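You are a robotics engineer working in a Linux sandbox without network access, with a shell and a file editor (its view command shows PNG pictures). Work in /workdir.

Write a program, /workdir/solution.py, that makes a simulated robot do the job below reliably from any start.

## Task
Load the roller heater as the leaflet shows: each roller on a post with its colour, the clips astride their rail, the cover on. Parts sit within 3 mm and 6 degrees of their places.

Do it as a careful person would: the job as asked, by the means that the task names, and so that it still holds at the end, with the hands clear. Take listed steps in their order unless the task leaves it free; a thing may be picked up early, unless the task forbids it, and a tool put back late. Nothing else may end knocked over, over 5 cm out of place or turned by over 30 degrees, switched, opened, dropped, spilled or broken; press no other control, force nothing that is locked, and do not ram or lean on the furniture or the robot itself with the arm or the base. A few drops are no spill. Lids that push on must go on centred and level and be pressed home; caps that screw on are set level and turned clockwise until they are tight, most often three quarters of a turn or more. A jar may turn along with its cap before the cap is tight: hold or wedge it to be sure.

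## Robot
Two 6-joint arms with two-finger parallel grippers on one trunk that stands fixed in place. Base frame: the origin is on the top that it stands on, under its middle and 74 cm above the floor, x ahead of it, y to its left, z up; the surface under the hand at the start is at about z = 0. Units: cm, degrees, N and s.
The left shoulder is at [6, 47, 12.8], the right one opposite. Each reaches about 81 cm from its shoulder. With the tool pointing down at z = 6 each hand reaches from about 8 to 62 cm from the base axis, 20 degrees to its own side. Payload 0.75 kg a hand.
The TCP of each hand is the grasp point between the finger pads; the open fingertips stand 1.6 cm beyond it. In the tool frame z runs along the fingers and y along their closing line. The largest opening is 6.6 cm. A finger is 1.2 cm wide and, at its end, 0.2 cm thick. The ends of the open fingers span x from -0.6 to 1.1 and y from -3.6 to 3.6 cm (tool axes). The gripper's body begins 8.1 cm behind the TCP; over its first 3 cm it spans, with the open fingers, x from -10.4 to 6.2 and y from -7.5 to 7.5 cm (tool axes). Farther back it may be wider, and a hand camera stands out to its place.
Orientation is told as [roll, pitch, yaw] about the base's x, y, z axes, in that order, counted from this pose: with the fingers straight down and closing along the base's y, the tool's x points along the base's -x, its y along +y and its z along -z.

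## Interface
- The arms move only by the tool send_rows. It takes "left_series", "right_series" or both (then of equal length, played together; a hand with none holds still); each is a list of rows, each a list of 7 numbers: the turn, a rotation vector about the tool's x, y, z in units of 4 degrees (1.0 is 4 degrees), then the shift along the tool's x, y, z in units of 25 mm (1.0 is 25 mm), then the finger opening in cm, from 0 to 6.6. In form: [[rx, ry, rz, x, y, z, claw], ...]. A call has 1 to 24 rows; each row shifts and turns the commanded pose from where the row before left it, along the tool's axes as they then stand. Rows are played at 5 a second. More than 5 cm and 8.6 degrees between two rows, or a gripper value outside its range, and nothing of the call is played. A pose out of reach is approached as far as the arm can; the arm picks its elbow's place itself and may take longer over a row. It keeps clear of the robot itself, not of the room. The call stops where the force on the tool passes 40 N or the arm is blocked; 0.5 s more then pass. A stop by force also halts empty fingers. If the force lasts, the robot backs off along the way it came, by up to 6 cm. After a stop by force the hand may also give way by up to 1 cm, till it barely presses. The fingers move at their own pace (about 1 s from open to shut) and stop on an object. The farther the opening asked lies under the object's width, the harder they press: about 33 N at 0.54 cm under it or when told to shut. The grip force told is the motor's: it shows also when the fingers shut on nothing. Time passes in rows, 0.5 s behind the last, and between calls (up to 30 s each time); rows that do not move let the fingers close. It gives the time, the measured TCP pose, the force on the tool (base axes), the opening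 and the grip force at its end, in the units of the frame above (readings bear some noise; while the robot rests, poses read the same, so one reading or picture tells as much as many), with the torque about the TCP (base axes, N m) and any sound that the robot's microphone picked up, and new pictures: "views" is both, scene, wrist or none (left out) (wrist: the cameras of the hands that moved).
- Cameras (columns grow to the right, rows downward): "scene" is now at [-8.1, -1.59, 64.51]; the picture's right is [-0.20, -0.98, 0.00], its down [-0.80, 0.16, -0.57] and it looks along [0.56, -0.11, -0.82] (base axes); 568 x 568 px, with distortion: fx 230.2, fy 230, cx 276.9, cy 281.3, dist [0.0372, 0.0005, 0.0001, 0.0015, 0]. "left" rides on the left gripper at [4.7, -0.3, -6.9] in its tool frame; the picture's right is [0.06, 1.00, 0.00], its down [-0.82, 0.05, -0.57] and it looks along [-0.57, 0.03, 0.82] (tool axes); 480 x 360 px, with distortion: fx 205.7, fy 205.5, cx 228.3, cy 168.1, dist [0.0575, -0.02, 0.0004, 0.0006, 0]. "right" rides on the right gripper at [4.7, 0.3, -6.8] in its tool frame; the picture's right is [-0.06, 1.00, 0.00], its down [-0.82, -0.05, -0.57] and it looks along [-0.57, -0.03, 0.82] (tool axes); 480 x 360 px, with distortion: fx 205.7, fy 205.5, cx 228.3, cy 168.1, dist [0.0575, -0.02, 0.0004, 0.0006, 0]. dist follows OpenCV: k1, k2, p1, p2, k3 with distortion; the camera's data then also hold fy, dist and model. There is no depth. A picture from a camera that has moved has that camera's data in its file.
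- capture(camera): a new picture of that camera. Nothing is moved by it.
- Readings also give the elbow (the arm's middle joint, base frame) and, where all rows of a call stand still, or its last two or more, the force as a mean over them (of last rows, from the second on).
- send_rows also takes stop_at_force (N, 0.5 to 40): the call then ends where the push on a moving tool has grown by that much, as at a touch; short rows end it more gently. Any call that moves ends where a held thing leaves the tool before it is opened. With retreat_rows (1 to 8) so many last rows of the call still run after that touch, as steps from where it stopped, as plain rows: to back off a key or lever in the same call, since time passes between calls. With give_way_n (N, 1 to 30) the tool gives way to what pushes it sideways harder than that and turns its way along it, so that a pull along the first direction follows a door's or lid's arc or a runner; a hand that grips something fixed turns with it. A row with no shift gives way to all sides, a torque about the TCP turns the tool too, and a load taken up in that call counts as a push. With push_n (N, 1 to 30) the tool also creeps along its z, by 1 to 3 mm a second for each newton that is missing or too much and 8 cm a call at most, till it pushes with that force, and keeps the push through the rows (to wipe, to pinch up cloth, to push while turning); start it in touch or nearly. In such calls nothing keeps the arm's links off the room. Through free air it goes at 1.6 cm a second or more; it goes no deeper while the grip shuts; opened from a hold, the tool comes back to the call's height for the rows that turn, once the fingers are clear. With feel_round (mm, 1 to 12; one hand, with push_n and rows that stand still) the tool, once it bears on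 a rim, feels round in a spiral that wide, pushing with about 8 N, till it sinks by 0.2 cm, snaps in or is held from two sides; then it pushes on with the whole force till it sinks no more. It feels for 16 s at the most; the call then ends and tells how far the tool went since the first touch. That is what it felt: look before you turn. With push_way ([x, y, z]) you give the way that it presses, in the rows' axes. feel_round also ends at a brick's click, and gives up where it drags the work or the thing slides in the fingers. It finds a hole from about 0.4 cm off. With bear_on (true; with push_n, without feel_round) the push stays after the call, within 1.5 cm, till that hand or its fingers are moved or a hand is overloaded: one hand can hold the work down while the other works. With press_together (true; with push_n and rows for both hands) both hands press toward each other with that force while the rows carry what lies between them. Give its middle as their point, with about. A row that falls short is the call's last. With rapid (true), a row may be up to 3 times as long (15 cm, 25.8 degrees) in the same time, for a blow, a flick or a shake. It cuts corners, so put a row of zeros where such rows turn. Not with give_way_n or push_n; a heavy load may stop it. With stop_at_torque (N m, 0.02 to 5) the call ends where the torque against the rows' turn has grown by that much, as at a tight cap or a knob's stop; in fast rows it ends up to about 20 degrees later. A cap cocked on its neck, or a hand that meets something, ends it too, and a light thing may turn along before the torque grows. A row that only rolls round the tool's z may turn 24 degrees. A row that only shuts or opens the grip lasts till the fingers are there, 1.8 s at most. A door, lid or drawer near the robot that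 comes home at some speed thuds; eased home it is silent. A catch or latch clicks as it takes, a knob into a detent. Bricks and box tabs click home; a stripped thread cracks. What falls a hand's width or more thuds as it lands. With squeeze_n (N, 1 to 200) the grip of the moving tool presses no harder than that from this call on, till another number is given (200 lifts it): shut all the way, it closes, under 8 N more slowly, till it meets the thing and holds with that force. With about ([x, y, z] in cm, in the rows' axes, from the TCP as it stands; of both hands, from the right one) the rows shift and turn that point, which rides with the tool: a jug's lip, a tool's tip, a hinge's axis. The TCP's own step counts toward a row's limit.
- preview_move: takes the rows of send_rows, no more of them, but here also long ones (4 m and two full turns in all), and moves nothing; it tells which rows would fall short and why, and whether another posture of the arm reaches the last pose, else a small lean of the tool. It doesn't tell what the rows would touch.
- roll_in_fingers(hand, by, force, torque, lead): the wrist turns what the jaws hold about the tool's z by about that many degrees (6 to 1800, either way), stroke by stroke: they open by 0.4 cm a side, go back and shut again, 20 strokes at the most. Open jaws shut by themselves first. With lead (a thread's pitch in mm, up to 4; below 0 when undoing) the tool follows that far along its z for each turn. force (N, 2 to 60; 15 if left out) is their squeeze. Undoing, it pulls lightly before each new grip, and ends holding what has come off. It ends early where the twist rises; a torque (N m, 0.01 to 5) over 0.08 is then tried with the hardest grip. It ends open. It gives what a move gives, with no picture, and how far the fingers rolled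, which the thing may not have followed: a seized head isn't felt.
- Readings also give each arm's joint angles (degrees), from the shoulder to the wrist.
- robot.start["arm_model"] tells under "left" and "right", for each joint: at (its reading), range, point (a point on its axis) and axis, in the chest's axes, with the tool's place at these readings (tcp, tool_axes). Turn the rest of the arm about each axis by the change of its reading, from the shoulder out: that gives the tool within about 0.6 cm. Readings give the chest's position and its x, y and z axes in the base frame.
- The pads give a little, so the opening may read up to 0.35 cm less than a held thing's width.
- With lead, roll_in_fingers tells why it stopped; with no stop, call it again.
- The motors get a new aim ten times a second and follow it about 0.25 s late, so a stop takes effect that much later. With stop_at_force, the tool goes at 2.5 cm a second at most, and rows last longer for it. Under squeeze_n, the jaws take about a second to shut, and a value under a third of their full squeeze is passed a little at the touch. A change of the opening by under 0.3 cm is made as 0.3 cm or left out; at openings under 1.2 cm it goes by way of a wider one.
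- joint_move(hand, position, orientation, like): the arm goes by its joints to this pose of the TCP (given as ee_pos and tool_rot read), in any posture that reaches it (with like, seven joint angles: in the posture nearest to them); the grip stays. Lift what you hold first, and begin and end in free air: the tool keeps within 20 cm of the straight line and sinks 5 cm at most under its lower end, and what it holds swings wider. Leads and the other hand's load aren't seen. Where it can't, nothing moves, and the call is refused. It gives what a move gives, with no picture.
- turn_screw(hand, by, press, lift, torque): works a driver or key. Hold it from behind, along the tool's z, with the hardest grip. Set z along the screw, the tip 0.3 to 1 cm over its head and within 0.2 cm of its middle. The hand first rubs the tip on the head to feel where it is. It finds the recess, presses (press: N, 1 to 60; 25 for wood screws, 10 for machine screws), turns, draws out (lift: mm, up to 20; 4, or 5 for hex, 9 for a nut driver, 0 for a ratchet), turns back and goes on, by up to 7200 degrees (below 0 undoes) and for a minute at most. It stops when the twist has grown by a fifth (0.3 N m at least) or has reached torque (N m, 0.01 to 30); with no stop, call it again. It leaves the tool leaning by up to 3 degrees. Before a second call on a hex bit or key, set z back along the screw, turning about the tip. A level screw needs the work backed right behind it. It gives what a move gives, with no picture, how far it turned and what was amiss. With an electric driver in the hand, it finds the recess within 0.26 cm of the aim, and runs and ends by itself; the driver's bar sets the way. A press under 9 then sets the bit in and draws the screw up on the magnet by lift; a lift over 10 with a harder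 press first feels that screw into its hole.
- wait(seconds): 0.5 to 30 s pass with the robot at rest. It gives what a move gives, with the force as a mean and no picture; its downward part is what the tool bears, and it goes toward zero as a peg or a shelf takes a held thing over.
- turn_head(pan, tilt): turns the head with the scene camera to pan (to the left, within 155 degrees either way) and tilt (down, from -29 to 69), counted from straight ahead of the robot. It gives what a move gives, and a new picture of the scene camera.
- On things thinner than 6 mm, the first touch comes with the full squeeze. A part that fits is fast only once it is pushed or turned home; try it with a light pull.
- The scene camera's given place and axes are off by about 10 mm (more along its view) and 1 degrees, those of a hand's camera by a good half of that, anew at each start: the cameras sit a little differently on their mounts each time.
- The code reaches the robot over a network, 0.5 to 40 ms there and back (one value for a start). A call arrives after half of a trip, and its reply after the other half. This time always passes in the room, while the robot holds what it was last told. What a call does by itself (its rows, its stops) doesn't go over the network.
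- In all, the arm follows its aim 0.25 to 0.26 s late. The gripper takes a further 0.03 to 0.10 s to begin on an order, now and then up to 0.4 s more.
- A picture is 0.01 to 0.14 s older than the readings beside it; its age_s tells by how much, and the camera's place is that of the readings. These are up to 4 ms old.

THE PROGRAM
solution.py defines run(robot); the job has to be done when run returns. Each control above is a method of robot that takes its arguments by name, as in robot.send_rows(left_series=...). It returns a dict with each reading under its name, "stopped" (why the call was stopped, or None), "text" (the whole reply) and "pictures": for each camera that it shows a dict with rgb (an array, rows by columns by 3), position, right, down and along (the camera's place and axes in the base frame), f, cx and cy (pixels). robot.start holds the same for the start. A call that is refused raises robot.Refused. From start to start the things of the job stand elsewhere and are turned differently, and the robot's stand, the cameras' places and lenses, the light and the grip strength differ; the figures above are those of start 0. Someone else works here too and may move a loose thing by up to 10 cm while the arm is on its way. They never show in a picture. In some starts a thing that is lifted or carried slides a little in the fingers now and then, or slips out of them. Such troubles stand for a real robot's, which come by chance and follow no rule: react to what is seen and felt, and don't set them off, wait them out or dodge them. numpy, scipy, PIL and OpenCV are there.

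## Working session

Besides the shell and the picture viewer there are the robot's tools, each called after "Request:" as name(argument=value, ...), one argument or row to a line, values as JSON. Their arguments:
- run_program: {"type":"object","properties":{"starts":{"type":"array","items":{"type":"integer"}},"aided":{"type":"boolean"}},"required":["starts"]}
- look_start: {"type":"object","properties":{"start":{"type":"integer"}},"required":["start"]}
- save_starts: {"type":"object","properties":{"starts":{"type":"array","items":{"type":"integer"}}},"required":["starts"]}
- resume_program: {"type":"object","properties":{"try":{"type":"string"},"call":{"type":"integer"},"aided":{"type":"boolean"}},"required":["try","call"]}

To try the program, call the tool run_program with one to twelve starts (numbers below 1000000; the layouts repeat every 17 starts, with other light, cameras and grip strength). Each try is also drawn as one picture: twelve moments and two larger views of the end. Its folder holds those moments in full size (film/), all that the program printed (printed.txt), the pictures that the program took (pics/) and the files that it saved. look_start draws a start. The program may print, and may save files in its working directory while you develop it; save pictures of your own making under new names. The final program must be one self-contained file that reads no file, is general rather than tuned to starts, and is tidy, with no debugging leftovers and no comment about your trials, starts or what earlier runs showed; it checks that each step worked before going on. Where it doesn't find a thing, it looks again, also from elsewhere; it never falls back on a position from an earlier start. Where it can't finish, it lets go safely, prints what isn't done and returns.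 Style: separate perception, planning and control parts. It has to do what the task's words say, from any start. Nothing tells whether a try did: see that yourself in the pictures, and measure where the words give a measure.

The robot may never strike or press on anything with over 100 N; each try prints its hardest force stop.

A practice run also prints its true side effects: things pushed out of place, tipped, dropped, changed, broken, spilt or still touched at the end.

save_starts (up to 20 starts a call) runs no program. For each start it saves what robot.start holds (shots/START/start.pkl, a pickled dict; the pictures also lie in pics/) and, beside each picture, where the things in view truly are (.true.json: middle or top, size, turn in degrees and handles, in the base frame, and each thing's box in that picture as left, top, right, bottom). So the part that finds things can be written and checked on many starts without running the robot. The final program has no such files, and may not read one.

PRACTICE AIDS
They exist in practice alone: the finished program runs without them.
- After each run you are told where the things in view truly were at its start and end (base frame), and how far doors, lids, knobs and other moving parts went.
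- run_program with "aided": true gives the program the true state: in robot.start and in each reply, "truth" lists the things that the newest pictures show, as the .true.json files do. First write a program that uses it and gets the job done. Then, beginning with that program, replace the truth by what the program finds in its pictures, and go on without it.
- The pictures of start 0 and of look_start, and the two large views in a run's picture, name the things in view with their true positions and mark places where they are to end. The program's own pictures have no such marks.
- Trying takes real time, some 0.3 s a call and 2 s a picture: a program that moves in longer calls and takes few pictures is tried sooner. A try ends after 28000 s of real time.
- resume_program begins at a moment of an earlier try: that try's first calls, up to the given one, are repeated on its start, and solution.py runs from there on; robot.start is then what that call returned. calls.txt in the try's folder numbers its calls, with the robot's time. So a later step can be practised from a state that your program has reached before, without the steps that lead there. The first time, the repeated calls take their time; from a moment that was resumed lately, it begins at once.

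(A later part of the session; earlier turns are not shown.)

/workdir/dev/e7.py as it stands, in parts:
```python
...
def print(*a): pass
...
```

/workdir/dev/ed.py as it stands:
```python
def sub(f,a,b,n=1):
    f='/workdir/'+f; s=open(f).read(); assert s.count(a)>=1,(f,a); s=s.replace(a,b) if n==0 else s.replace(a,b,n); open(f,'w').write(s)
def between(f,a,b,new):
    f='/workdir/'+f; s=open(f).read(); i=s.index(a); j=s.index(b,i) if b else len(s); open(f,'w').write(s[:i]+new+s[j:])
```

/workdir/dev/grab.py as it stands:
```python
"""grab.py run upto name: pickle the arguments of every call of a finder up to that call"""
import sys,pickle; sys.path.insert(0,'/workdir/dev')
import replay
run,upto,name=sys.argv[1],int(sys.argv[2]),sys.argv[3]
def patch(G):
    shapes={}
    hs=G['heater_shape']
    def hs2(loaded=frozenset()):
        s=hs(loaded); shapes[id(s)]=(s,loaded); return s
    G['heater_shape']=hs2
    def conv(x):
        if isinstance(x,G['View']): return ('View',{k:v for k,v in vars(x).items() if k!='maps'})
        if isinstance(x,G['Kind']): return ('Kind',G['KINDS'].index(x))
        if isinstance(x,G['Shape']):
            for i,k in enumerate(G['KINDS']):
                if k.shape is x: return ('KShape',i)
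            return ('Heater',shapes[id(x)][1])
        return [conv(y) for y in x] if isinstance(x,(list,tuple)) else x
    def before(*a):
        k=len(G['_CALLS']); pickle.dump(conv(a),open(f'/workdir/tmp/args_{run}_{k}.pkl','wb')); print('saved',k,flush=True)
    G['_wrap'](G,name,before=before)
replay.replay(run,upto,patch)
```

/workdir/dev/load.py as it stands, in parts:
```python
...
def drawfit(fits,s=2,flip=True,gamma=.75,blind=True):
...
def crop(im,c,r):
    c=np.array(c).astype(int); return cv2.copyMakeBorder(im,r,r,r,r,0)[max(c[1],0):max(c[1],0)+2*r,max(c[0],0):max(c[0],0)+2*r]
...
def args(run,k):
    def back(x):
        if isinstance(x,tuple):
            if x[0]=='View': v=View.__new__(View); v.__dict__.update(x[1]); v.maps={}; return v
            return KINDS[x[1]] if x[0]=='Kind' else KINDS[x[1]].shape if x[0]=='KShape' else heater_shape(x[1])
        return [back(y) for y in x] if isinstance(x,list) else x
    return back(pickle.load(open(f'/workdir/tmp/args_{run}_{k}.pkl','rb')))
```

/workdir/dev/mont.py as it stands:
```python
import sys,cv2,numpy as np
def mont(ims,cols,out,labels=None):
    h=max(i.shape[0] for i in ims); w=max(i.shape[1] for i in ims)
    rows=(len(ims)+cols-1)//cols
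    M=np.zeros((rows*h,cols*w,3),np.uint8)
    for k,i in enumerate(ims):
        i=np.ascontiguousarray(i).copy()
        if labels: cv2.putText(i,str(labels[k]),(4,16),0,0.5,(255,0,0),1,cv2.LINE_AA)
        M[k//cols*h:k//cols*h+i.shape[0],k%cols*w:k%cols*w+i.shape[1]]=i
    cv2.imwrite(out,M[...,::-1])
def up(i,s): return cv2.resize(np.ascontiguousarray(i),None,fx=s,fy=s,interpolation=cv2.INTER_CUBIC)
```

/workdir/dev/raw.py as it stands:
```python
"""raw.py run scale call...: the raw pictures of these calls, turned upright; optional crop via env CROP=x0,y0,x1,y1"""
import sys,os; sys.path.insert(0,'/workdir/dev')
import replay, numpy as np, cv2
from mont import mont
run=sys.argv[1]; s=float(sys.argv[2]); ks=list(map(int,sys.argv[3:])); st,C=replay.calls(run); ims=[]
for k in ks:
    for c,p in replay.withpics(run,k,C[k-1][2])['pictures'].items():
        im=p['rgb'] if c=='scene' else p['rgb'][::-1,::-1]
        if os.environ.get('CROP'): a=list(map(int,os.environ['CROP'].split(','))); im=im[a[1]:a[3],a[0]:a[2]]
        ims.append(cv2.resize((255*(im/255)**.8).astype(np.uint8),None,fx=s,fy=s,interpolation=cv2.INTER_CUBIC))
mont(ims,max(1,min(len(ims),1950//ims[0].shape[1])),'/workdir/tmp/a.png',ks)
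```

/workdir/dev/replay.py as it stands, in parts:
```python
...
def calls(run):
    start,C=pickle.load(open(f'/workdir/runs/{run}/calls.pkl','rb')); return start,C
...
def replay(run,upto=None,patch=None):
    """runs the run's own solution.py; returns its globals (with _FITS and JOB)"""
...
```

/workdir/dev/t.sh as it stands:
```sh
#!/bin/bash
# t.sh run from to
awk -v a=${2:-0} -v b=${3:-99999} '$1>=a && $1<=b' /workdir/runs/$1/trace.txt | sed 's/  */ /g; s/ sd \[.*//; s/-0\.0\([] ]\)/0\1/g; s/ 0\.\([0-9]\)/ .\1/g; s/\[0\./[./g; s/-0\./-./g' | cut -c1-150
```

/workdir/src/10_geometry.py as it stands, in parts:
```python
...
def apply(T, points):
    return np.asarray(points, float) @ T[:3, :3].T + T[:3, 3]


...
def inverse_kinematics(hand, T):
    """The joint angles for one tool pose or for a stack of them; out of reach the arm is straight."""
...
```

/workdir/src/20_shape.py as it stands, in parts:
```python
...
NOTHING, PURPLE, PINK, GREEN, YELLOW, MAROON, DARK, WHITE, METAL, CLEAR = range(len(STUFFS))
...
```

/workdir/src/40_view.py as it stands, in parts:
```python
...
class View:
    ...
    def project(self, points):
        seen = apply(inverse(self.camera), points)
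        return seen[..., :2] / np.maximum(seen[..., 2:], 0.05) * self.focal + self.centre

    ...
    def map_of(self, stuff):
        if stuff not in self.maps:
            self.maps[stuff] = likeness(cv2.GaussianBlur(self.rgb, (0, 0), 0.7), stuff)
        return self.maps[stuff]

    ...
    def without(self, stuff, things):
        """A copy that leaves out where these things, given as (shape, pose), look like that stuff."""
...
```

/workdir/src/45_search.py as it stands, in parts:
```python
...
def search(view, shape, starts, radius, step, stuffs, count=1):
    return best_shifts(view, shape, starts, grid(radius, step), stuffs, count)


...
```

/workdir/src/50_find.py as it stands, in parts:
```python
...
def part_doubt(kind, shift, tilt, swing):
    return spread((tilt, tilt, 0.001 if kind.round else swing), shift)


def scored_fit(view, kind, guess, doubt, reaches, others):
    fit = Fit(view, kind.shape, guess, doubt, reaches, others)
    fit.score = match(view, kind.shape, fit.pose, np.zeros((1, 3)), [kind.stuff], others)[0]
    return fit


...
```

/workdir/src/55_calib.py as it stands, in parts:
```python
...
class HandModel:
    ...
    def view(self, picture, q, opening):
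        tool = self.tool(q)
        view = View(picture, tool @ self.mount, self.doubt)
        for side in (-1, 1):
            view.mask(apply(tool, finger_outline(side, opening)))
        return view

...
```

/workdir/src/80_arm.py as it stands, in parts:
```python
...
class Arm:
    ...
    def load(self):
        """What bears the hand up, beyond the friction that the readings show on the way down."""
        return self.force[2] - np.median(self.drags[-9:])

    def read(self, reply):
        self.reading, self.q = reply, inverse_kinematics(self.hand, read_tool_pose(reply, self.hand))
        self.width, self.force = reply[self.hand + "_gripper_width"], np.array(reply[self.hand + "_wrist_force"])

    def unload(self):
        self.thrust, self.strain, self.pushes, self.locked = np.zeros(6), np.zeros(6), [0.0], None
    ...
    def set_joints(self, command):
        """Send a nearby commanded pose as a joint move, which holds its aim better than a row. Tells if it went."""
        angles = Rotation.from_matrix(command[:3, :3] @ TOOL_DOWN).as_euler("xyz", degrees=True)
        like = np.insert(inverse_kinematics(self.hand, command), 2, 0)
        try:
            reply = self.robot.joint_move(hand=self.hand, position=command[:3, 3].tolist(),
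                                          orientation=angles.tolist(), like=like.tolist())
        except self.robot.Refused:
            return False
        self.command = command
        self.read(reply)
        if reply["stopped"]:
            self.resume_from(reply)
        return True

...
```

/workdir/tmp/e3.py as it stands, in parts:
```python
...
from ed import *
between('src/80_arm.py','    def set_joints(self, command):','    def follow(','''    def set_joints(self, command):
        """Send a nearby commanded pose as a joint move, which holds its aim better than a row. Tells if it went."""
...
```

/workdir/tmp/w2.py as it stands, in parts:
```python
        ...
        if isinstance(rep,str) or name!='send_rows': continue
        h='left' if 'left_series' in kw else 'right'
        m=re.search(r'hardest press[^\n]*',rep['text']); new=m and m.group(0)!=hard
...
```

Request:
run_program(
  starts=[188,189,196,195,183],
)

```text
start 188: the program ran to its end; ended at 338 s after 188 calls; force stops 0; side effects: none; picture: runs/058_start188/film.png
truly, at the start (base frame, cm): roller heater middle [21.5, -6.7, 4.8], turned 179.0 degrees; large roller middle [36.7, 34.7, 3.7], turned 126.0 degrees; large roller middle [34.8, 16.0, 3.7], turned -90.0 degrees; large roller middle [24.4, 24.4, 3.7], turned -171.0 degrees; large roller middle [21.3, 31.5, 3.7], turned -90.0 degrees; medium roller middle [41.2, 20.2, 3.7], turned -139.0 degrees; medium roller middle [30.8, 32.0, 3.7], turned -90.0 degrees; medium roller middle [23.7, 17.9, 3.7], turned 125.0 degrees; small roller middle [39.6, 14.7, 3.7], turned -39.0 degrees; small roller middle [37.8, 26.1, 3.7], turned 30.0 degrees; small roller middle [22.7, 9.3, 3.1], turned 76.0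 degrees; roller clip middle [20.2, -31.0, 2.5], turned -142.0 degrees; roller clip middle [25.6, -35.8, 2.5], turned -45.0 degrees; roller clip middle [21.8, -40.5, 2.5], turned -90.0 degrees; roller clip middle [21.8, -46.5, 2.5], turned -90.0 degrees; clear roller cover middle [38.4, -37.5, 5.7], turned -90.0 degrees
truly, at the end (base frame, cm): roller heater middle [21.5, -6.6, 4.8], turned 180.0 degrees; large roller middle [21.7, -10.1, 8.1], turned 45.0 degrees; large roller middle [31.6, -10.1, 8.1], turned -126.0 degrees; large roller middle [24.4, 24.4, 3.7], turned -171.0 degrees; large roller middle [21.3, 31.5, 3.7], turned -90.0 degrees; medium roller middle [41.2, 20.2, 3.7], turned -139.0 degrees; medium roller middle [30.8, 32.0, 3.7], turned -90.0 degrees; medium roller middle [23.7, 17.9, 3.7], turned 125.0 degrees; small roller middle [39.6, 14.7, 3.7], turned -39.0 degrees; small roller middle [37.8, 26.1, 3.7], turned 30.0 degrees; small roller middle [22.7, 9.3, 3.1], turned 76.0 degrees; roller clip middle [20.2, -31.0, 2.5], turned -142.0 degrees; roller clip middle [25.6, -35.8, 2.5], turned -45.0 degrees; roller clip middle [21.8, -40.5, 2.5], turned -90.0 degrees; roller clip middle [21.8, -46.5, 2.5], turned -90.0 degrees; clear roller cover middle [38.4, -37.5, 5.7], turned -90.0 degrees
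calls 188 | 97 SETBACK a large purple roller is not where it was | 148 SETBACK a large purple roller is not where it was | 159 SETBACK a large purple roller is not where it was | 170 SETBACK a large purple roller is not where it was | 174 SETBACK the left arm stopped short: out of reach | 177 SETBACK a large purple roller is not where it was | 181 SETBACK the left arm stopped short: out of reach | 184 SETBACK a large purple roller is not where it was | 186 SETBACK the left arm stopped short: out of reach

start 189: the program ran to its end; ended at 436 s after 261 calls; force stops 0; side effects: none; picture: runs/058_start189/film.png
truly, at the start (base frame, cm): roller heater middle [23.7, -7.7, 4.8], turned -155.0 degrees; large roller middle [43.0, 20.6, 3.7], turned 174.0 degrees; large roller middle [33.0, 15.5, 3.7], turned -94.0 degrees; large roller middle [25.3, 23.3, 3.7], turned 107.0 degrees; large roller middle [21.3, 31.5, 3.7], turned -90.0 degrees; medium roller middle [41.7, 26.0, 3.7], turned 83.0 degrees; medium roller middle [30.8, 32.0, 3.7], turned -90.0 degrees; medium roller middle [33.1, 8.5, 3.1], turned 4.0 degrees; small roller middle [42.1, 15.8, 3.7], turned -90.0 degrees; small roller middle [31.6, 25.2, 3.7], turned -169.0 degrees; small roller middle [25.1, 8.9, 3.1], turned 72.0 degrees; roller clip middle [26.7, -31.6, 2.5], turned -125.0 degrees; roller clip middle [25.1, -25.4, 2.5], turned 135.0 degrees; roller clip middle [21.8, -40.5, 2.5], turned -90.0 degrees; roller clip middle [21.8, -46.5, 2.5], turned -90.0 degrees; clear roller cover middle [38.4, -37.5, 5.7], turned -90.0 degrees
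truly, at the end (base frame, cm): roller heater middle [23.6, -7.7, 4.8], turned -155.0 degrees; large roller middle [29.9, -8.7, 8.1], turned 140.0 degrees; large roller middle [20.7, -12.9, 8.1], turned -109.0 degrees; large roller middle [25.3, -10.7, 8.1], turned 71.0 degrees; large roller middle [34.3, -6.6, 8.1], turned -57.0 degrees; medium roller middle [41.7, 26.0, 3.7], turned 83.0 degrees; medium roller middle [30.8, 32.0, 3.7], turned -90.0 degrees; medium roller middle [33.1, 8.5, 3.1], turned 4.0 degrees; small roller middle [42.1, 15.8, 3.7], turned -90.0 degrees; small roller middle [31.6, 25.2, 3.7], turned -169.0 degrees; small roller middle [25.1, 8.9, 3.1], turned 72.0 degrees; roller clip middle [26.7, -31.6, 2.5], turned -125.0 degrees; roller clip middle [25.1, -25.4, 2.5], turned 135.0 degrees; roller clip middle [21.8, -40.5, 2.5], turned -90.0 degrees; roller clip middle [21.8, -46.5, 2.5], turned -90.0 degrees; clear roller cover middle [38.4, -37.5, 5.7], turned -90.0 degrees
calls 261 | 166 SETBACK a large purple roller is not where it was | 185 SETBACK a large purple roller is not where it was | 195 SETBACK the left arm stopped short: out of reach

start 196: the program ran to its end; ended at 448 s after 291 calls; force stops 0; side effects: none; picture: runs/058_start196/film.png
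truly, at the start (base frame, cm): roller heater middle [24.3, -14.8, 4.8], turned 9.0 degrees; large roller middle [47.7, 24.7, 3.7], turned -102.0 degrees; large roller middle [27.3, 3.9, 3.1], turned 96.0 degrees; large roller middle [27.9, 19.7, 3.7], turned -7.0 degrees; large roller middle [28.1, 28.4, 3.7], turned -102.0 degrees; medium roller middle [46.0, 16.4, 3.7], turned -102.0 degrees; medium roller middle [37.5, 26.9, 3.7], turned -102.0 degrees; medium roller middle [31.5, -1.5, 3.1], turned 16.0 degrees; small roller middle [43.7, 10.1, 3.7], turned -129.0 degrees; small roller middle [42.6, 21.7, 3.7], turned -98.0 degrees; small roller middle [40.0, 0.6, 3.1], turned -27.0 degrees; roller clip middle [24.1, -31.8, 2.5], turned -125.0 degrees; roller clip middle [32.0, -37.5, 2.5], turned -153.0 degrees; roller clip middle [19.2, -54.2, 1.9], turned -88.0 degrees; roller clip middle [24.9, -41.9, 2.5], turned -11.0 degrees; clear roller cover middle [43.4, -42.5, 5.7], turned -90.0 degrees
truly, at the end (base frame, cm): roller heater middle [24.3, -14.7, 4.8], turned 9.0 degrees; large roller middle [18.6, -12.1, 8.1], turned 148.0 degrees; large roller middle [13.7, -12.9, 8.1], turned 67.0 degrees; large roller middle [28.5, -10.5, 8.1], turned -69.0 degrees; large roller middle [23.5, -11.3, 8.1], turned 157.0 degrees; medium roller middle [46.0, 16.4, 3.7], turned -102.0 degrees; medium roller middle [37.5, 26.9, 3.7], turned -102.0 degrees; medium roller middle [31.5, -1.5, 3.1], turned 16.0 degrees; small roller middle [43.7, 10.1, 3.7], turned -129.0 degrees; small roller middle [42.6, 21.6, 3.7], turned -98.0 degrees; small roller middle [40.0, 0.6, 3.1], turned -27.0 degrees; roller clip middle [24.1, -31.8, 2.5], turned -125.0 degrees;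 roller clip middle [32.0, -37.5, 2.5], turned -153.0 degrees; roller clip middle [19.2, -54.2, 1.9], turned -88.0 degrees; roller clip middle [24.9, -41.9, 2.5], turned -11.0 degrees; clear roller cover middle [43.4, -42.5, 5.7], turned -90.0 degrees
calls 291 | 99 SETBACK a large purple roller is not where it was | 118 SETBACK a large purple roller is not where it was | 189 SETBACK the large purple roller is not in the hand as it should be | 244 SETBACK a large purple roller is not where it was | 246 SETBACK the left arm stopped short: out of reach

start 195: the program ran to its end; ended at 298 s after 218 calls; force stops 0; side effects: none; picture: runs/058_start195/film.png
truly, at the start (base frame, cm): roller heater middle [29.6, -3.5, 4.8], turned 9.0 degrees; large roller middle [41.5, 35.1, 3.7], turned -83.0 degrees; large roller middle [40.5, 23.8, 3.7], turned -154.0 degrees; large roller middle [31.6, 27.3, 3.7], turned -36.0 degrees; large roller middle [26.3, 36.5, 3.7], turned -90.0 degrees; medium roller middle [49.0, 21.4, 3.7], turned 6.0 degrees; medium roller middle [35.8, 37.0, 3.7], turned -90.0 degrees; medium roller middle [28.2, 18.5, 3.7], turned -112.0 degrees; small roller middle [52.7, 36.5, 3.1], turned -46.0 degrees; small roller middle [26.1, 30.2, 3.7], turned 38.0 degrees; small roller middle [28.0, 9.2, 3.1], turned 87.0 degrees; roller clip middle [31.4, -24.4, 2.5], turned -114.0 degrees; roller clip middle [24.5, -28.3, 2.5], turned -12.0 degrees; roller clip middle [26.8, -35.3, 2.5], turned 5.0 degrees; roller clip middle [26.0, -43.2, 2.5], turned -91.0 degrees; clear roller cover middle [42.7, -34.4, 5.7], turned -91.0 degrees
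truly, at the end (base frame, cm): roller heater middle [29.6, -3.5, 4.8], turned 9.0 degrees; large roller middle [19.0, -1.7, 8.1], turned 156.0 degrees; large roller middle [23.9, -0.9, 8.1], turned 155.0 degrees; large roller middle [33.7, 0.7, 8.1], turned -87.0 degrees; large roller middle [28.8, -0.1, 8.1], turned -137.0 degrees; medium roller middle [49.0, 21.4, 3.7], turned 6.0 degrees; medium roller middle [35.8, 37.0, 3.7], turned -90.0 degrees; medium roller middle [28.2, 18.5, 3.7], turned -112.0 degrees; small roller middle [52.7, 36.5, 3.1], turned -46.0 degrees; small roller middle [26.1, 30.2, 3.7], turned 38.0 degrees; small roller middle [28.0, 9.2, 3.1], turned 87.0 degrees; roller clip middle [31.4, -24.4, 2.5], turned -114.0 degrees; roller clip middle [24.5, -28.3, 2.5], turned -12.0 degrees; roller clip middle [26.8, -35.3, 2.5], turned 5.0 degrees; roller clip middle [26.0, -43.2, 2.5], turned -91.0 degrees; clear roller cover middle [42.7, -34.4, 5.7], turned -91.0 degrees
calls 218 | 166 SETBACK the left arm stopped short: stopped in row 7 (left hand): the held thing left

start 183: the program ran to its end; ended at 449 s after 280 calls; force stops 0; side effects: none; picture: runs/058_start183/film.png
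truly, at the start (base frame, cm): roller heater middle [32.7, 0.8, 4.8], turned 148.0 degrees; large roller middle [46.1, 33.2, 3.7], turned -39.0 degrees; large roller middle [40.3, 22.5, 3.7], turned 7.0 degrees; large roller middle [32.8, 29.0, 3.7], turned -90.0 degrees; large roller middle [26.3, 36.5, 3.7], turned -90.0 degrees; medium roller middle [49.4, 26.3, 3.7], turned 44.0 degrees; medium roller middle [35.8, 37.0, 3.7], turned -90.0 degrees; medium roller middle [24.3, 18.0, 3.7], turned -179.0 degrees; small roller middle [40.8, 40.3, 3.7], turned -95.0 degrees; small roller middle [47.0, 18.6, 3.7], turned 167.0 degrees; small roller middle [23.3, 26.2, 3.7], turned -173.0 degrees; roller clip middle [25.7, -26.4, 2.5], turned -2.0 degrees; roller clip middle [33.3, -21.5, 2.5], turned 4.0 degrees; roller clip middle [26.9, -33.9, 2.5], turned -94.0 degrees; roller clip middle [23.9, -42.9, 2.5], turned -45.0 degrees; clear roller cover middle [43.4, -32.5, 5.7], turned -90.0 degrees
truly, at the end (base frame, cm): roller heater middle [32.7, 0.8, 4.8], turned 148.0 degrees; large roller middle [31.0, -2.3, 8.1], turned -49.0 degrees; large roller middle [26.7, 0.5, 8.1], turned -36.0 degrees; large roller middle [39.4, -7.6, 8.1], turned 115.0 degrees; large roller middle [35.2, -4.9, 8.1], turned 179.0 degrees; medium roller middle [49.4, 26.3, 3.7], turned 44.0 degrees; medium roller middle [35.8, 37.0, 3.7], turned -90.0 degrees; medium roller middle [24.3, 18.0, 3.7], turned -179.0 degrees; small roller middle [40.8, 40.3, 3.7], turned -95.0 degrees; small roller middle [47.0, 18.6, 3.7], turned 167.0 degrees; small roller middle [23.3, 26.2, 3.7], turned -173.0 degrees; roller clip middle [25.7, -26.4, 2.5], turned -2.0 degrees; roller clip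 middle [33.3, -21.5, 2.5], turned 4.0 degrees; roller clip middle [26.9, -33.9, 2.5], turned -94.0 degrees; roller clip middle [23.9, -42.9, 2.5], turned -45.0 degrees; clear roller cover middle [43.4, -32.5, 5.7], turned -90.0 degrees
calls 280 | 167 SETBACK a large purple roller is not where it was
```

```bash
cd /workdir && dev/t.sh 058_start188 140 188 | grep -vE "PRINT|RECOVER" | cut -c1-140; python3 dev/raw.py 058_start188 1.3 97 148 159 170 177 184
```

```text
 140 go l [21.88 -10.14 4.96] miss [.4 .1 .1] [.05 .12 -.35] b-.2 P5.8 F [-5 11 2] w 3.49
 141 go l [21.87 -10.11 4.95] miss [.1 0 .3] [.06 .09 -.24] b-.2 P7.9 F [-5 8 5] w 3.49
 142 go l [21.86 -10.13 4.95] miss [.3 0 .2] [.07 .11 -.25] b-.2 P9.4 F [5 -24 18] w 3.49
 142 pressed to 10 N, left .68 miss [.07 .11] push 11 max 11
 143 go l [21.87 -9.80 10.70] miss [.1 .0 -.2] [-.02 -.01 .00] b-.2 F [-2 5 -2] w 3.49
 144 fingers 4.19 -> 4.19
 145 go l [21.99 -9.95 14.36] miss [.4 .1 -.4] [-.16 -.05 .14] b-.2 F [-4 18 -7] w 4.19
 145 CHECK_SEATED
 146 fit heater 153/167 s0.00 at [21.79 -6.54 .05] yaw 179.5 tilt .1 d [0 .1 .0][-.03 .02 .05]
 146 fit large purple roller 34/67 s0.75 at [21.98 -9.94 5.01] yaw -90.5 tilt 1.0 d [.3 .8 .0][-.10 .03 -.03]
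 146 SEEN 2 [.3 .8 .0][-.10 .03 -.03] eye [-.4 0 .9]
 146 SITS 2 [.3 .8 .0][-.07 .03 -.08] n 1 felt -.12
 146 PLAN ('left', 'large purple roller', '[21.4 31.7 3.9]', 'grasp', 3, 'pitch 24', 'slot', 1, '[-5.2 3.5 5.0]', 'tilt 0', 'cost 2.9')
 146 PICK
 147 go l [20.87 36.02 14.77] miss [.0 .5 .2] [-.23 .01 -.22] b0.0 F [8 -3 2] w 5.28
 148 find large purple roller NONE
 148 SETBACK a large purple roller is not where it was
 149 SURVEY
 149 EXAMINE
 150 go l [22.49 37.50 17.21] miss [.4 .7 -.1] [-.25 .10 -.21] b0.0 F [-5 4 -5] w 6.58
 152 go l [19.54 32.88 17.19] miss [.5 .6 .1] [-.25 .21 -.19] b0.0 F [-5 6 -4] w 6.58
 154 go l [24.09 31.80 17.23] miss [.6 .5 -.3] [-.17 .37 -.23] b0.0 F [-2 4 2] w 6.58
 156 go l [24.87 41.09 17.03] miss [-.4 .4 .2] [-.02 .20 -.03] b0.0 F [10 -2 0] w 6.58
 157 fallen large purple roller 4 near [21.4 31.7 1.8] None
 157 standing large purple roller [21.4 31.6]0.02
 157 PLAN ('left', 'large purple roller', '[24.5 24.5 3.9]', 'grasp', 3, 'pitch 24', 'slot', 1, '[-5.2 3.5 5.0]', 'tilt 0', 'cost 3.0')
 157 PICK
 158 go l [24.59 28.88 14.55] miss [.1 .6 0] [-.10 .08 .00] b0.0 F [1 1 6] w 5.28
 159 find large purple roller NONE
 159 SETBACK a large purple roller is not where it was
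 160 SURVEY
 160 EXAMINE
 161 go l [23.95 30.41 17.22] miss [.8 .3 -.1] [-.20 .06 -.22] b0.0 F [-6 6 -5] w 6.58
 163 go l [14.50 22.50 17.26] miss [.4 -.2 .3] [-.06 .19 -.26] b0.0 F [-1 8 -4] w 6.58
 165 go l [22.35 23.20 17.13] miss [.3 .7 .2] [-.16 .20 -.13] b0.0 F [-6 7 -2] w 6.58
 167 go l [21.24 40.29 17.07] miss [-.3 .3 -.2] [-.10 -.08 -.07] b0.0 F [8 0 2] w 6.58
 168 fallen large purple roller 4 near [24.5 24.5 1.8] None
 168 standing large purple roller [21.4 31.7]0.01
 168 standing large purple roller [21.6 31.7]0.03
 168 standing large purple roller [21.4 31.7]0.02 [24.5 24.5]0.02
 168 PLAN ('left', 'large purple roller', '[21.4 31.7 3.9]', 'grasp', 3, 'pitch 24', 'slot', 1, '[-5.2 3.5 5.0]', 'tilt 0', 'cost 3.2')
 168 PICK
 169 go l [23.21 35.89 14.80] miss [-.2 .6 0] [-.25 -.05 -.24] b0.0 F [-8 2 -4] w 5.38
 170 find large purple roller NONE
 170 SETBACK a large purple roller is not where it was
 171 SURVEY
 171 EXAMINE
 172 go l [22.39 37.48 17.10] miss [1.2 0 .0] [-.12 .12 -.10] b0.0 F [8 -3 4] w 6.58
 174 SETBACK the left arm stopped short: out of reach
 175 PLAN ('left', 'large purple roller', '[24.5 24.5 3.9]', 'grasp', 3, 'pitch 24', 'slot', 1, '[-5.2 3.5 5.0]', 'tilt 0', 'cost 3.1')
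 175 PICK
 176 go l [26.86 28.30 14.73] miss [-.1 .6 -.1] [-.14 .05 -.17] b0.0 F [-9 4 -2] w 5.38
 177 find large purple roller NONE
 177 standing large purple roller [21.4 31.6]0.02
 177 SETBACK a large purple roller is not where it was
 178 SURVEY
 178 EXAMINE
 179 go l [23.97 30.42 17.05] miss [1.8 -1.1 .4] [-.21 .03 -.05] b0.0 F [8 -5 3] w 6.57
 181 SETBACK the left arm stopped short: out of reach
 182 PLAN ('left', 'large purple roller', '[21.4 31.6 3.9]', 'grasp', 3, 'pitch 24', 'slot', 1, '[-5.2 3.5 5.0]', 'tilt 0', 'cost 3.4')
 182 PICK
 183 go l [25.04 34.39 14.58] miss [.0 .4 -.1] [-.24 .09 -.03] b0.0 F [-2 -1 1] w 5.36
 184 find large purple roller NONE
 184 SETBACK a large purple roller is not where it was
 185 PARK
 186 SETBACK the left arm stopped short: out of reach
 187 PARK
 188 go l [24.18 44.97 26.16] miss [.2 .6 .1] [-.18 .03 -.16] b0.0 F [3 2 -6] w 5.36
 188 END t 338.4 cpu 53
```

View /workdir/tmp/a.png

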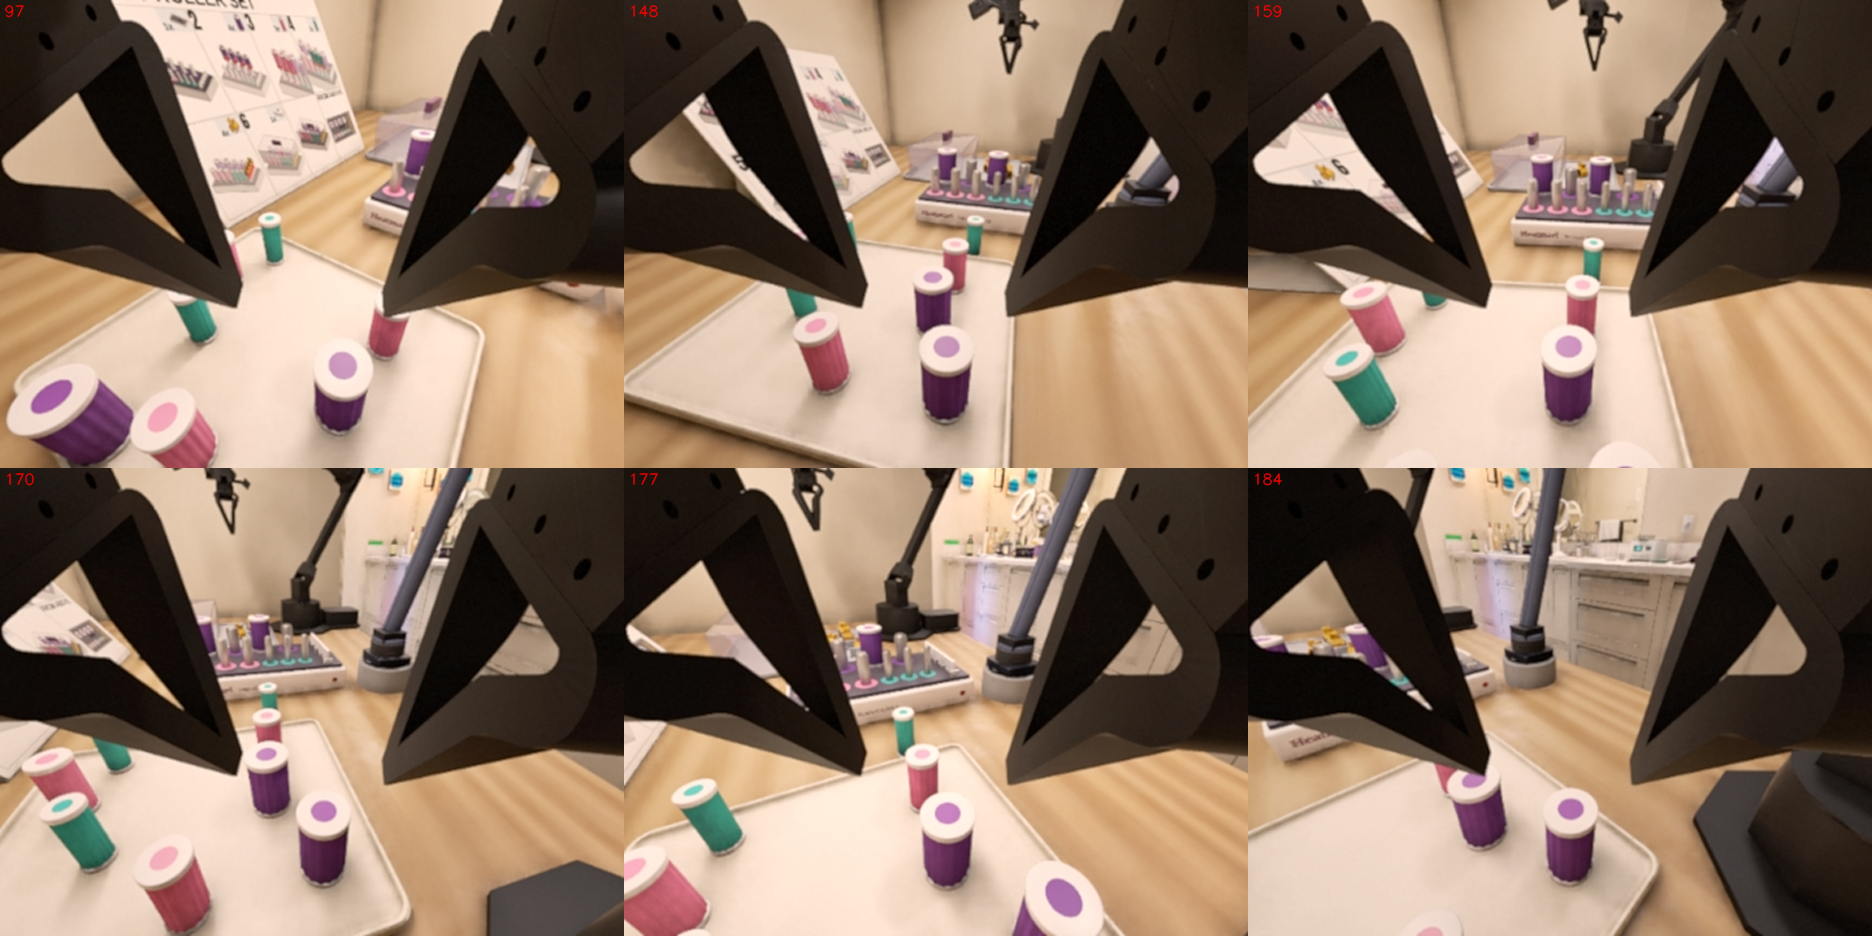

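```bash
cd /workdir && rm -f tmp/args_*; time python3 dev/grab.py 058_start188 186 find_part | sort -u | tr '\n' ' '; cat > tmp/pp.py <<'E'
import sys; sys.path.insert(0,'/workdir/dev')
exec(open('/workdir/dev/load.py').read())
import replay
run='058_start188'
st,C=replay.calls(run)
for k in (174,181,186):
    print(k,C[k-1][0],len(C[k-1][1].get('left_series',[])),C[k-1][2]['text'][:420].replace('\n',' | '))
E
python3 tmp/pp.py
```

```text
saved 106 saved 108 saved 115 saved 148 saved 157 saved 159 saved 168 saved 170 saved 177 saved 184 saved 33 saved 35 saved 37 saved 40 saved 42 saved 44 saved 53 saved 55 saved 61 saved 97 174 send_rows 11 time_s: 296.7 | left_ee_pos: [20.55, 34.27, 17.26] | left_tool_rot: [-5.0, 3.2, -40.9] | left_wrist_force: [-3.2, 4.6, -3.6] | left_ft_torque: [-0.07, -0.23, 0.01] | left_gripper_width: 6.58 | left_grasp_force: 0.0 | left_joint angles: [36.3, -28.5, 0.0, 127.9, -175.3, -84.3, 174.9] | left_elbow: [-1.3, 52.42, 42.01] | left hand out of reach, approached as far as the arm can: row 8 (row 8: joint 4, 6 at its end (1 is at the shoulder);
181 send_rows 14 time_s: 314.4 | left_ee_pos: [23.9, 30.28, 17.06] | left_tool_rot: [-1.9, -5.3, -73.8] | left_wrist_force: [7.6, -4.8, 1.7] | left_ft_torque: [0.02, 0.18, -0.02] | left_gripper_width: 6.57 | left_grasp_force: 0.2 | left_joint angles: [39.4, -22.8, 0.0, 124.0, -175.3, -75.6, 144.5] | left_elbow: [1.29, 50.89, 42.8] | left hand out of reach, approached as far as the arm can: row 1 (row 1: joint 4 at its end (1 is at the shoulder); short
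186 send_rows 20 time_s: 332.0 | left_ee_pos: [24.46, 44.03, 25.29] | left_tool_rot: [-4.8, 0.4, -13.3] | left_wrist_force: [3.8, 0.1, -3.4] | left_ft_torque: [-0.12, -0.07, -0.02] | left_gripper_width: 5.36 | left_grasp_force: 0.0 | left_joint angles: [4.2, -31.8, 0.0, 114.6, -175.3, -98.3, 171.4] | left_elbow: [-4.69, 47.8, 41.4] | left hand out of reach, approached as far as the arm can: row 19 (row 19: joint 4 at its end (1 is at the shoulder); sh
real	0m45.367s
user	0m56.732s
sys	0m0.:00s
```

```bash
cd /workdir && cat > tmp/flip.py <<'E'
import sys,glob,pickle,numpy as np
for f in sorted(glob.glob('/workdir/runs/05[0-9]*/calls.pkl')+glob.glob('/workdir/runs/049*/calls.pkl')):
    st,C=pickle.load(open(f,'rb')); out=[]
    for h in ('left','right'):
        was=False; prev=None
        for k,(n,kw,r) in enumerate(C,1):
            if isinstance(r,str) or h+'_joint angles' not in r: continue
            q=r[h+'_joint angles']; fl=q[5]<0
            if fl!=was: out.append('%s%d%s'%(h[0],k,'F' if fl else 'n'))
            was=fl
    if out: print(f.split('/')[-2],' '.join(out))
E
python3 tmp/flip.py; python3 - <<'E'
import pickle
st,C=pickle.load(open('/workdir/runs/058_start188/calls.pkl','rb'))
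t=0
for k in list(range(94,112))+list(range(145,188)):
    n,kw,r=C[k-1]
    if len(kw.get('left_series',[]))>1: print(k,len(kw.get('left_series',[])),round(r['time_s']-C[k-2][2]['time_s'],1),r['left_joint angles'],r['text'].split('left_elbow')[1].split('\n',1)[-1][:200].replace('\n','|') if 'reach' in r['text'] or 'posture' in r['text'] else '')
E
```

```text
050_start156 l102F l104n
052_start156 l321F l324n
056_start186 l283F l285n
058_start188 l171F l175n l178F l182n l185F l187n
058_start189 l186F l196n
058_start196 l245F l247n
94 7 1.9 [63.1, 42.2, 0.0, 41.1, 7.9, 73.6, -17.5] 
96 14 5.7 [43.6, -24.4, 0.0, 127.2, 5.1, 61.9, -16.9] 
99 3 1.2 [40.6, -23.0, 0.0, 123.6, 2.6, 75.6, -33.4] 
101 20 4.6 [49.7, -13.3, 0.0, 115.6, 8.1, 74.3, 108.8] 
103 20 4.9 [-9.9, -43.9, 0.0, 140.9, 28.1, 81.4, -87.7] 
105 7 2.0 [18.7, -12.1, 0.0, 115.4, 16.0, 79.8, -102.8] 
107 16 8.1 [25.5, -18.8, 0.0, 123.4, -4.5, 59.6, 18.9] 
145 7 1.9 [72.6, 40.5, 0.0, 42.6, 5.6, 81.9, -16.2] 
147 19 5.7 [11.6, -43.0, 0.0, 140.8, 23.1, 74.2, -72.1] 
150 4 1.4 [26.5, -33.4, 0.0, 131.0, 3.8, 80.1, -62.6] 
152 11 2.8 [42.4, -25.7, 0.0, 126.0, 3.9, 86.2, 28.1] 
154 20 4.6 [46.9, -24.2, 0.0, 125.0, -8.0, 77.0, -99.6] 
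156 8 2.2 [2.6, -28.8, 0.0, 129.6, 15.3, 82.9, -103.8] 
158 5 11.5 [27.8, -26.6, 0.0, 131.6, 23.3, 65.0, -69.1] 
161 4 1.3 [40.8, -23.1, 0.0, 123.9, 2.9, 75.5, -33.4] 
163 14 3.4 [82.7, -17.3, 0.0, 120.1, -15.7, 79.4, 102.2] 
165 6 1.8 [50.1, -13.1, 0.0, 115.5, 8.2, 76.5, 94.4] 
167 18 4.3 [-9.2, -44.7, 0.0, 141.3, 28.0, 81.3, -86.7] 
169 6 5.7 [9.5, -28.2, 0.0, 132.1, 23.6, 81.2, -104.1] 
172 5 1.6 [25.6, -33.3, 0.0, 131.2, -175.2, -80.2, 116.2] 
174 11 2.2 [36.3, -28.5, 0.0, 127.9, -175.3, -84.3, 174.9] left hand out of reach, approached as far as the arm can: row 8 (row 8: joint 4, 6 at its end (1 is at the shoulder); short by 0.3 cm and 7.0 degrees)|right_ee_pos: [23.98, -45.34, 26.01]|right_tool_r
176 12 3.7 [24.8, -13.7, 0.0, 120.4, 24.3, 76.6, -100.3] 
179 8 2.2 [39.3, -22.7, 0.0, 123.9, -175.3, -75.6, 144.4] 
181 14 0.8 [39.4, -22.8, 0.0, 124.0, -175.3, -75.6, 144.5] left hand out of reach, approached as far as the arm can: row 1 (row 1: joint 4 at its end (1 is at the shoulder); short by 1.1 cm and 7.0 degrees)|right_ee_pos: [23.98, -45.33, 26.01]|right_tool_rot:
183 10 3.3 [15.9, -15.6, 0.0, 122.4, 19.6, 87.1, -126.3] 
186 20 4.4 [4.2, -31.8, 0.0, 114.6, -175.3, -98.3, 171.4] left hand out of reach, approached as far as the arm can: row 19 (row 19: joint 4 at its end (1 is at the shoulder); short by 0.7 cm and 8.0 degrees)|right_ee_pos: [23.98, -45.34, 26.01]|right_tool_ro
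```

```bash
cd /workdir && cat > tmp/pp.py <<'E'
import sys; sys.path.insert(0,'/workdir/dev')
exec(open('/workdir/dev/load.py').read())
import replay
run='058_start188'
st,C=replay.calls(run)
for k in (149,171,178):
    print(k,C[k-1][0],'like',np.round(C[k-1][1]['like'],0),'before',C[k-2][2]['left_joint angles'],'after',C[k-1][2]['left_joint angles'])
ims=[]
for k in (97,148,159,170,184):
    view,kind,guess,radius,swing,*o=args(run,k); o=o[0] if o else ()
    sc,T=search(view.without(kind.stuff,o),kind.shape,[guess],radius,max(.15,radius/12),[kind.stuff],3)[0]
    f=scored_fit(view,kind,T,part_doubt(kind,.3,.3,6),(6,4,3,2.5),o)
    c=view.project(apply(T,kind.shape.middle)); d=view.project(apply(T,6.2*Z))
    hsv=cv2.cvtColor(cv2.GaussianBlur(view.rgb,(0,0),1),cv2.COLOR_RGB2HSV)
    w=view.project(apply(T,[1.4,0,6.2]))
    g=lambda p:hsv[int(p[1]),int(p[0])].round(2)
    print(k,radius,'search %.2f'%sc,'support',f.support,'found',len(f.index),'of',f.expected,'score %.2f'%f.score,'body',g(c+[0,-8]),'disc',g(d),'white',view.rgb[int(w[1]),int(w[0])].round())
    ims.append(crop(drawfit(f,4,False),c*4,190)[::-1,::-1].copy())
    m=cv2.resize((view.map_of(PURPLE)*255).astype(np.uint8),None,fx=4,fy=4); ims.append(np.dstack([crop(m,c*4,190)[::-1,::-1]]*3))
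mont(ims[::2]+ims[1::2],5,'/workdir/tmp/a.png')
E
python3 tmp/pp.py
```

```text
149 joint_move like [-11. -43.   0. 141. -23.  74.  72.] before [11.4, -43.2, 0.0, 140.9, 23.2, 74.4, -72.2] after [11.3, -43.2, 0.0, 140.9, 23.2, 74.4, -72.4]
171 joint_move like [ -9. -28.   0. 132. -24.  81. 104.] before [9.5, -28.1, 0.0, 132.1, 23.6, 81.2, -104.3] after [9.2, -26.9, 0.0, 132.9, -156.3, -80.7, 75.2]
178 joint_move like [-25. -14.   0. 120. -24.  77. 100.] before [24.7, -13.6, 0.0, 120.3, 24.4, 76.6, -100.4] after [24.8, -13.8, 0.0, 121.1, -155.3, -76.3, 79.4]
97 0.4 search 0.54 support 5 found 10 of 67 score 0.48 body [ 26.49   0.29 161.54] disc [310.28   0.66  55.21] white [64. 23. 50.]
148 0.4 search 0.10 support 3 found 6 of 111 score 0.08 body [318.87   0.3  191.84] disc [310.94   0.67  57.6 ] white [74. 28. 63.]
159 0.4 search 0.06 support 9 found 12 of 94 score 0.04 body [ 22.34   0.2  240.17] disc [316.68   0.33 112.92] white [121.  83. 107.]
170 0.4 search 0.54 support 20 found 27 of 109 score 0.54 body [314.73   0.63  71.47] disc [312.23   0.38 193.92] white [255. 236. 221.]
184 0.4 search 0.44 support 20 found 21 of 84 score 0.41 body [315.12   0.62  74.99] disc [313.42   0.37 166.94] white [247. 219. 205.]
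```

View /workdir/tmp/a.png

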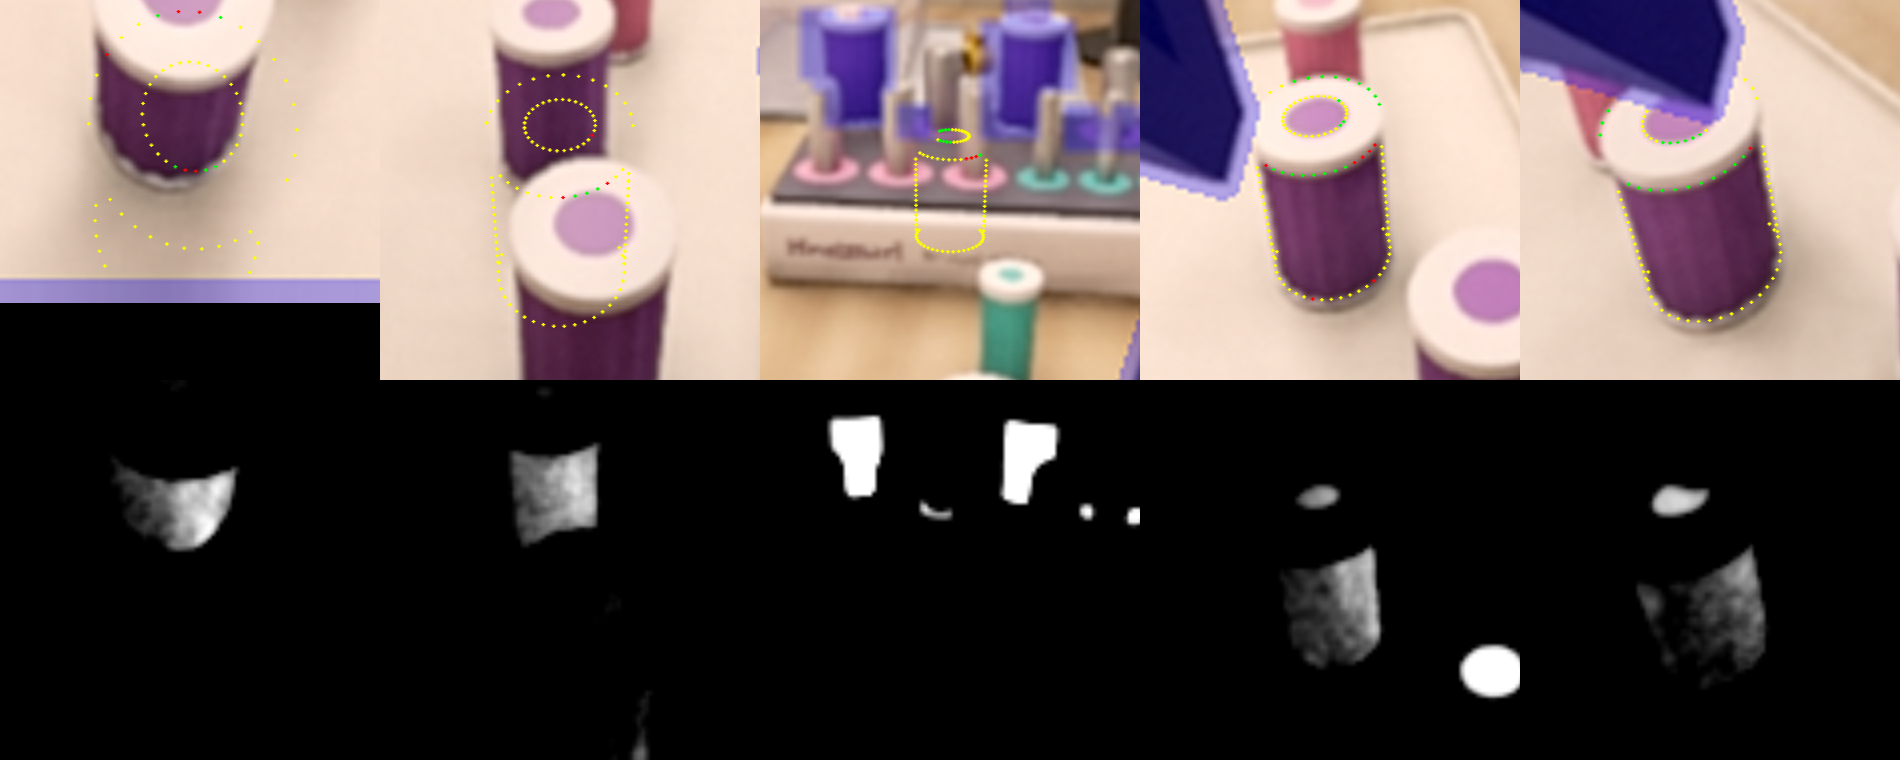

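```bash
cd /workdir && python3 - <<'E'
import sys; sys.path.insert(0,'dev')
from ed import sub
sub('src/80_arm.py', """        like = np.insert(inverse_kinematics(self.hand, command), 2, 0)
""", "")
sub('src/80_arm.py', "like=like.tolist())", "like=self.posture)")
sub('src/80_arm.py', """np.array(reply[self.hand + "_wrist_force"])
""", """np.array(reply[self.hand + "_wrist_force"])
        self.posture = list(reply[self.hand + "_joint angles"])
""")
import pickle,json
s=pickle.load(open('shots/0/start.pkl','rb')); print([k for k in s if 'joint' in k], type(s['left_joint angles']), type(s['left_joint angles'][0]))
import os; print(os.listdir('shots/0'), os.listdir('shots/0/pics') if os.path.exists('shots/0/pics') else None)
E
head -c 500 shots/0/pics/000_left.true.json; python3 - <<'E'
import pickle,collections
st,C=pickle.load(open('/workdir/runs/058_start188/calls.pkl','rb'))
print(collections.Counter((n,'left_joint angles' in r,'right_joint angles' in r) for n,k,r in C if not isinstance(r,str)))
E
```

```text
['left_joint angles', 'right_joint angles'] <class 'list'> <class 'float'>
['start.pkl', 'pics'] ['000_scene.png', '000_left.json', '000_left.png', '000_scene.json', '000_scene.true.json', '000_right.true.json', '000_right.png', '000_left.true.json', '000_right.json']
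{"time_s": 0.0, "things": [{"name": "roller heater", "centre": [23.9, -9.5, 4.8], "size": [27.0, 15.0, 9.6], "yaw": 87.0, "tilt": 0, "foot_top_z": [0.0, 9.6], "box": [-31, -25, 195, 96]}, {"name": "large roller", "centre": [48.6, 26.2, 3.7], "size": [3.7, 3.7, 6.2], "yaw": 151.0, "tilt": 0, "foot_top_z": [0.6, 6.8], "box": [293, 174, 322, 209]}, {"name": "large roller", "centre": [38.9, 1.2, 3.1], "size": [3.7, 3.7, 6.2], "yaw": -33.0, "tilt": 0, "foot_top_z": [0.0, 6.2], "box": [160, 118, 191, Counter({('send_rows', True, True): 176, ('joint_move', True, True): 11, ('turn_head', True, True): 1})
```

Request:
save_starts(
  starts=[188,189,196,195,183,180,186,191,197,170,171,172,173,174,175,176,177,178,179,181],
)

```text
shots/188: start.pkl, pics/000_scene.true.json, pics/000_right.true.json, pics/000_left.true.json
shots/189: start.pkl, pics/000_scene.true.json, pics/000_right.true.json, pics/000_left.true.json
shots/196: start.pkl, pics/000_scene.true.json, pics/000_right.true.json, pics/000_left.true.json
shots/195: start.pkl, pics/000_scene.true.json, pics/000_right.true.json, pics/000_left.true.json
shots/183: start.pkl, pics/000_scene.true.json, pics/000_right.true.json, pics/000_left.true.json
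shots/180: start.pkl, pics/000_scene.true.json, pics/000_right.true.json, pics/000_left.true.json
shots/186: start.pkl, pics/000_scene.true.json, pics/000_right.true.json, pics/000_left.true.json
shots/191: start.pkl, pics/000_scene.true.json, pics/000_right.true.json, pics/000_left.true.json
shots/197: start.pkl, pics/000_scene.true.json, pics/000_right.true.json, pics/000_left.true.json
shots/170: start.pkl, pics/000_scene.true.json, pics/000_right.true.json, pics/000_left.true.json
shots/171: start.pkl, pics/000_scene.true.json, pics/000_right.true.json, pics/000_left.true.json
shots/172: start.pkl, pics/000_scene.true.json, pics/000_right.true.json, pics/000_left.true.json
shots/173: start.pkl, pics/000_scene.true.json, pics/000_right.true.json, pics/000_left.true.json
shots/174: start.pkl, pics/000_scene.true.json, pics/000_right.true.json, pics/000_left.true.json
shots/175: start.pkl, pics/000_scene.true.json, pics/000_right.true.json, pics/000_left.true.json
shots/176: start.pkl, pics/000_scene.true.json, pics/000_right.true.json, pics/000_left.true.json
shots/177: start.pkl, pics/000_scene.true.json, pics/000_right.true.json, pics/000_left.true.json
shots/178: start.pkl, pics/000_scene.true.json, pics/000_right.true.json, pics/000_left.true.json
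shots/179: start.pkl, pics/000_scene.true.json, pics/000_right.true.json, pics/000_left.true.json
shots/181: start.pkl, pics/000_scene.true.json, pics/000_right.true.json, pics/000_left.true.json
```

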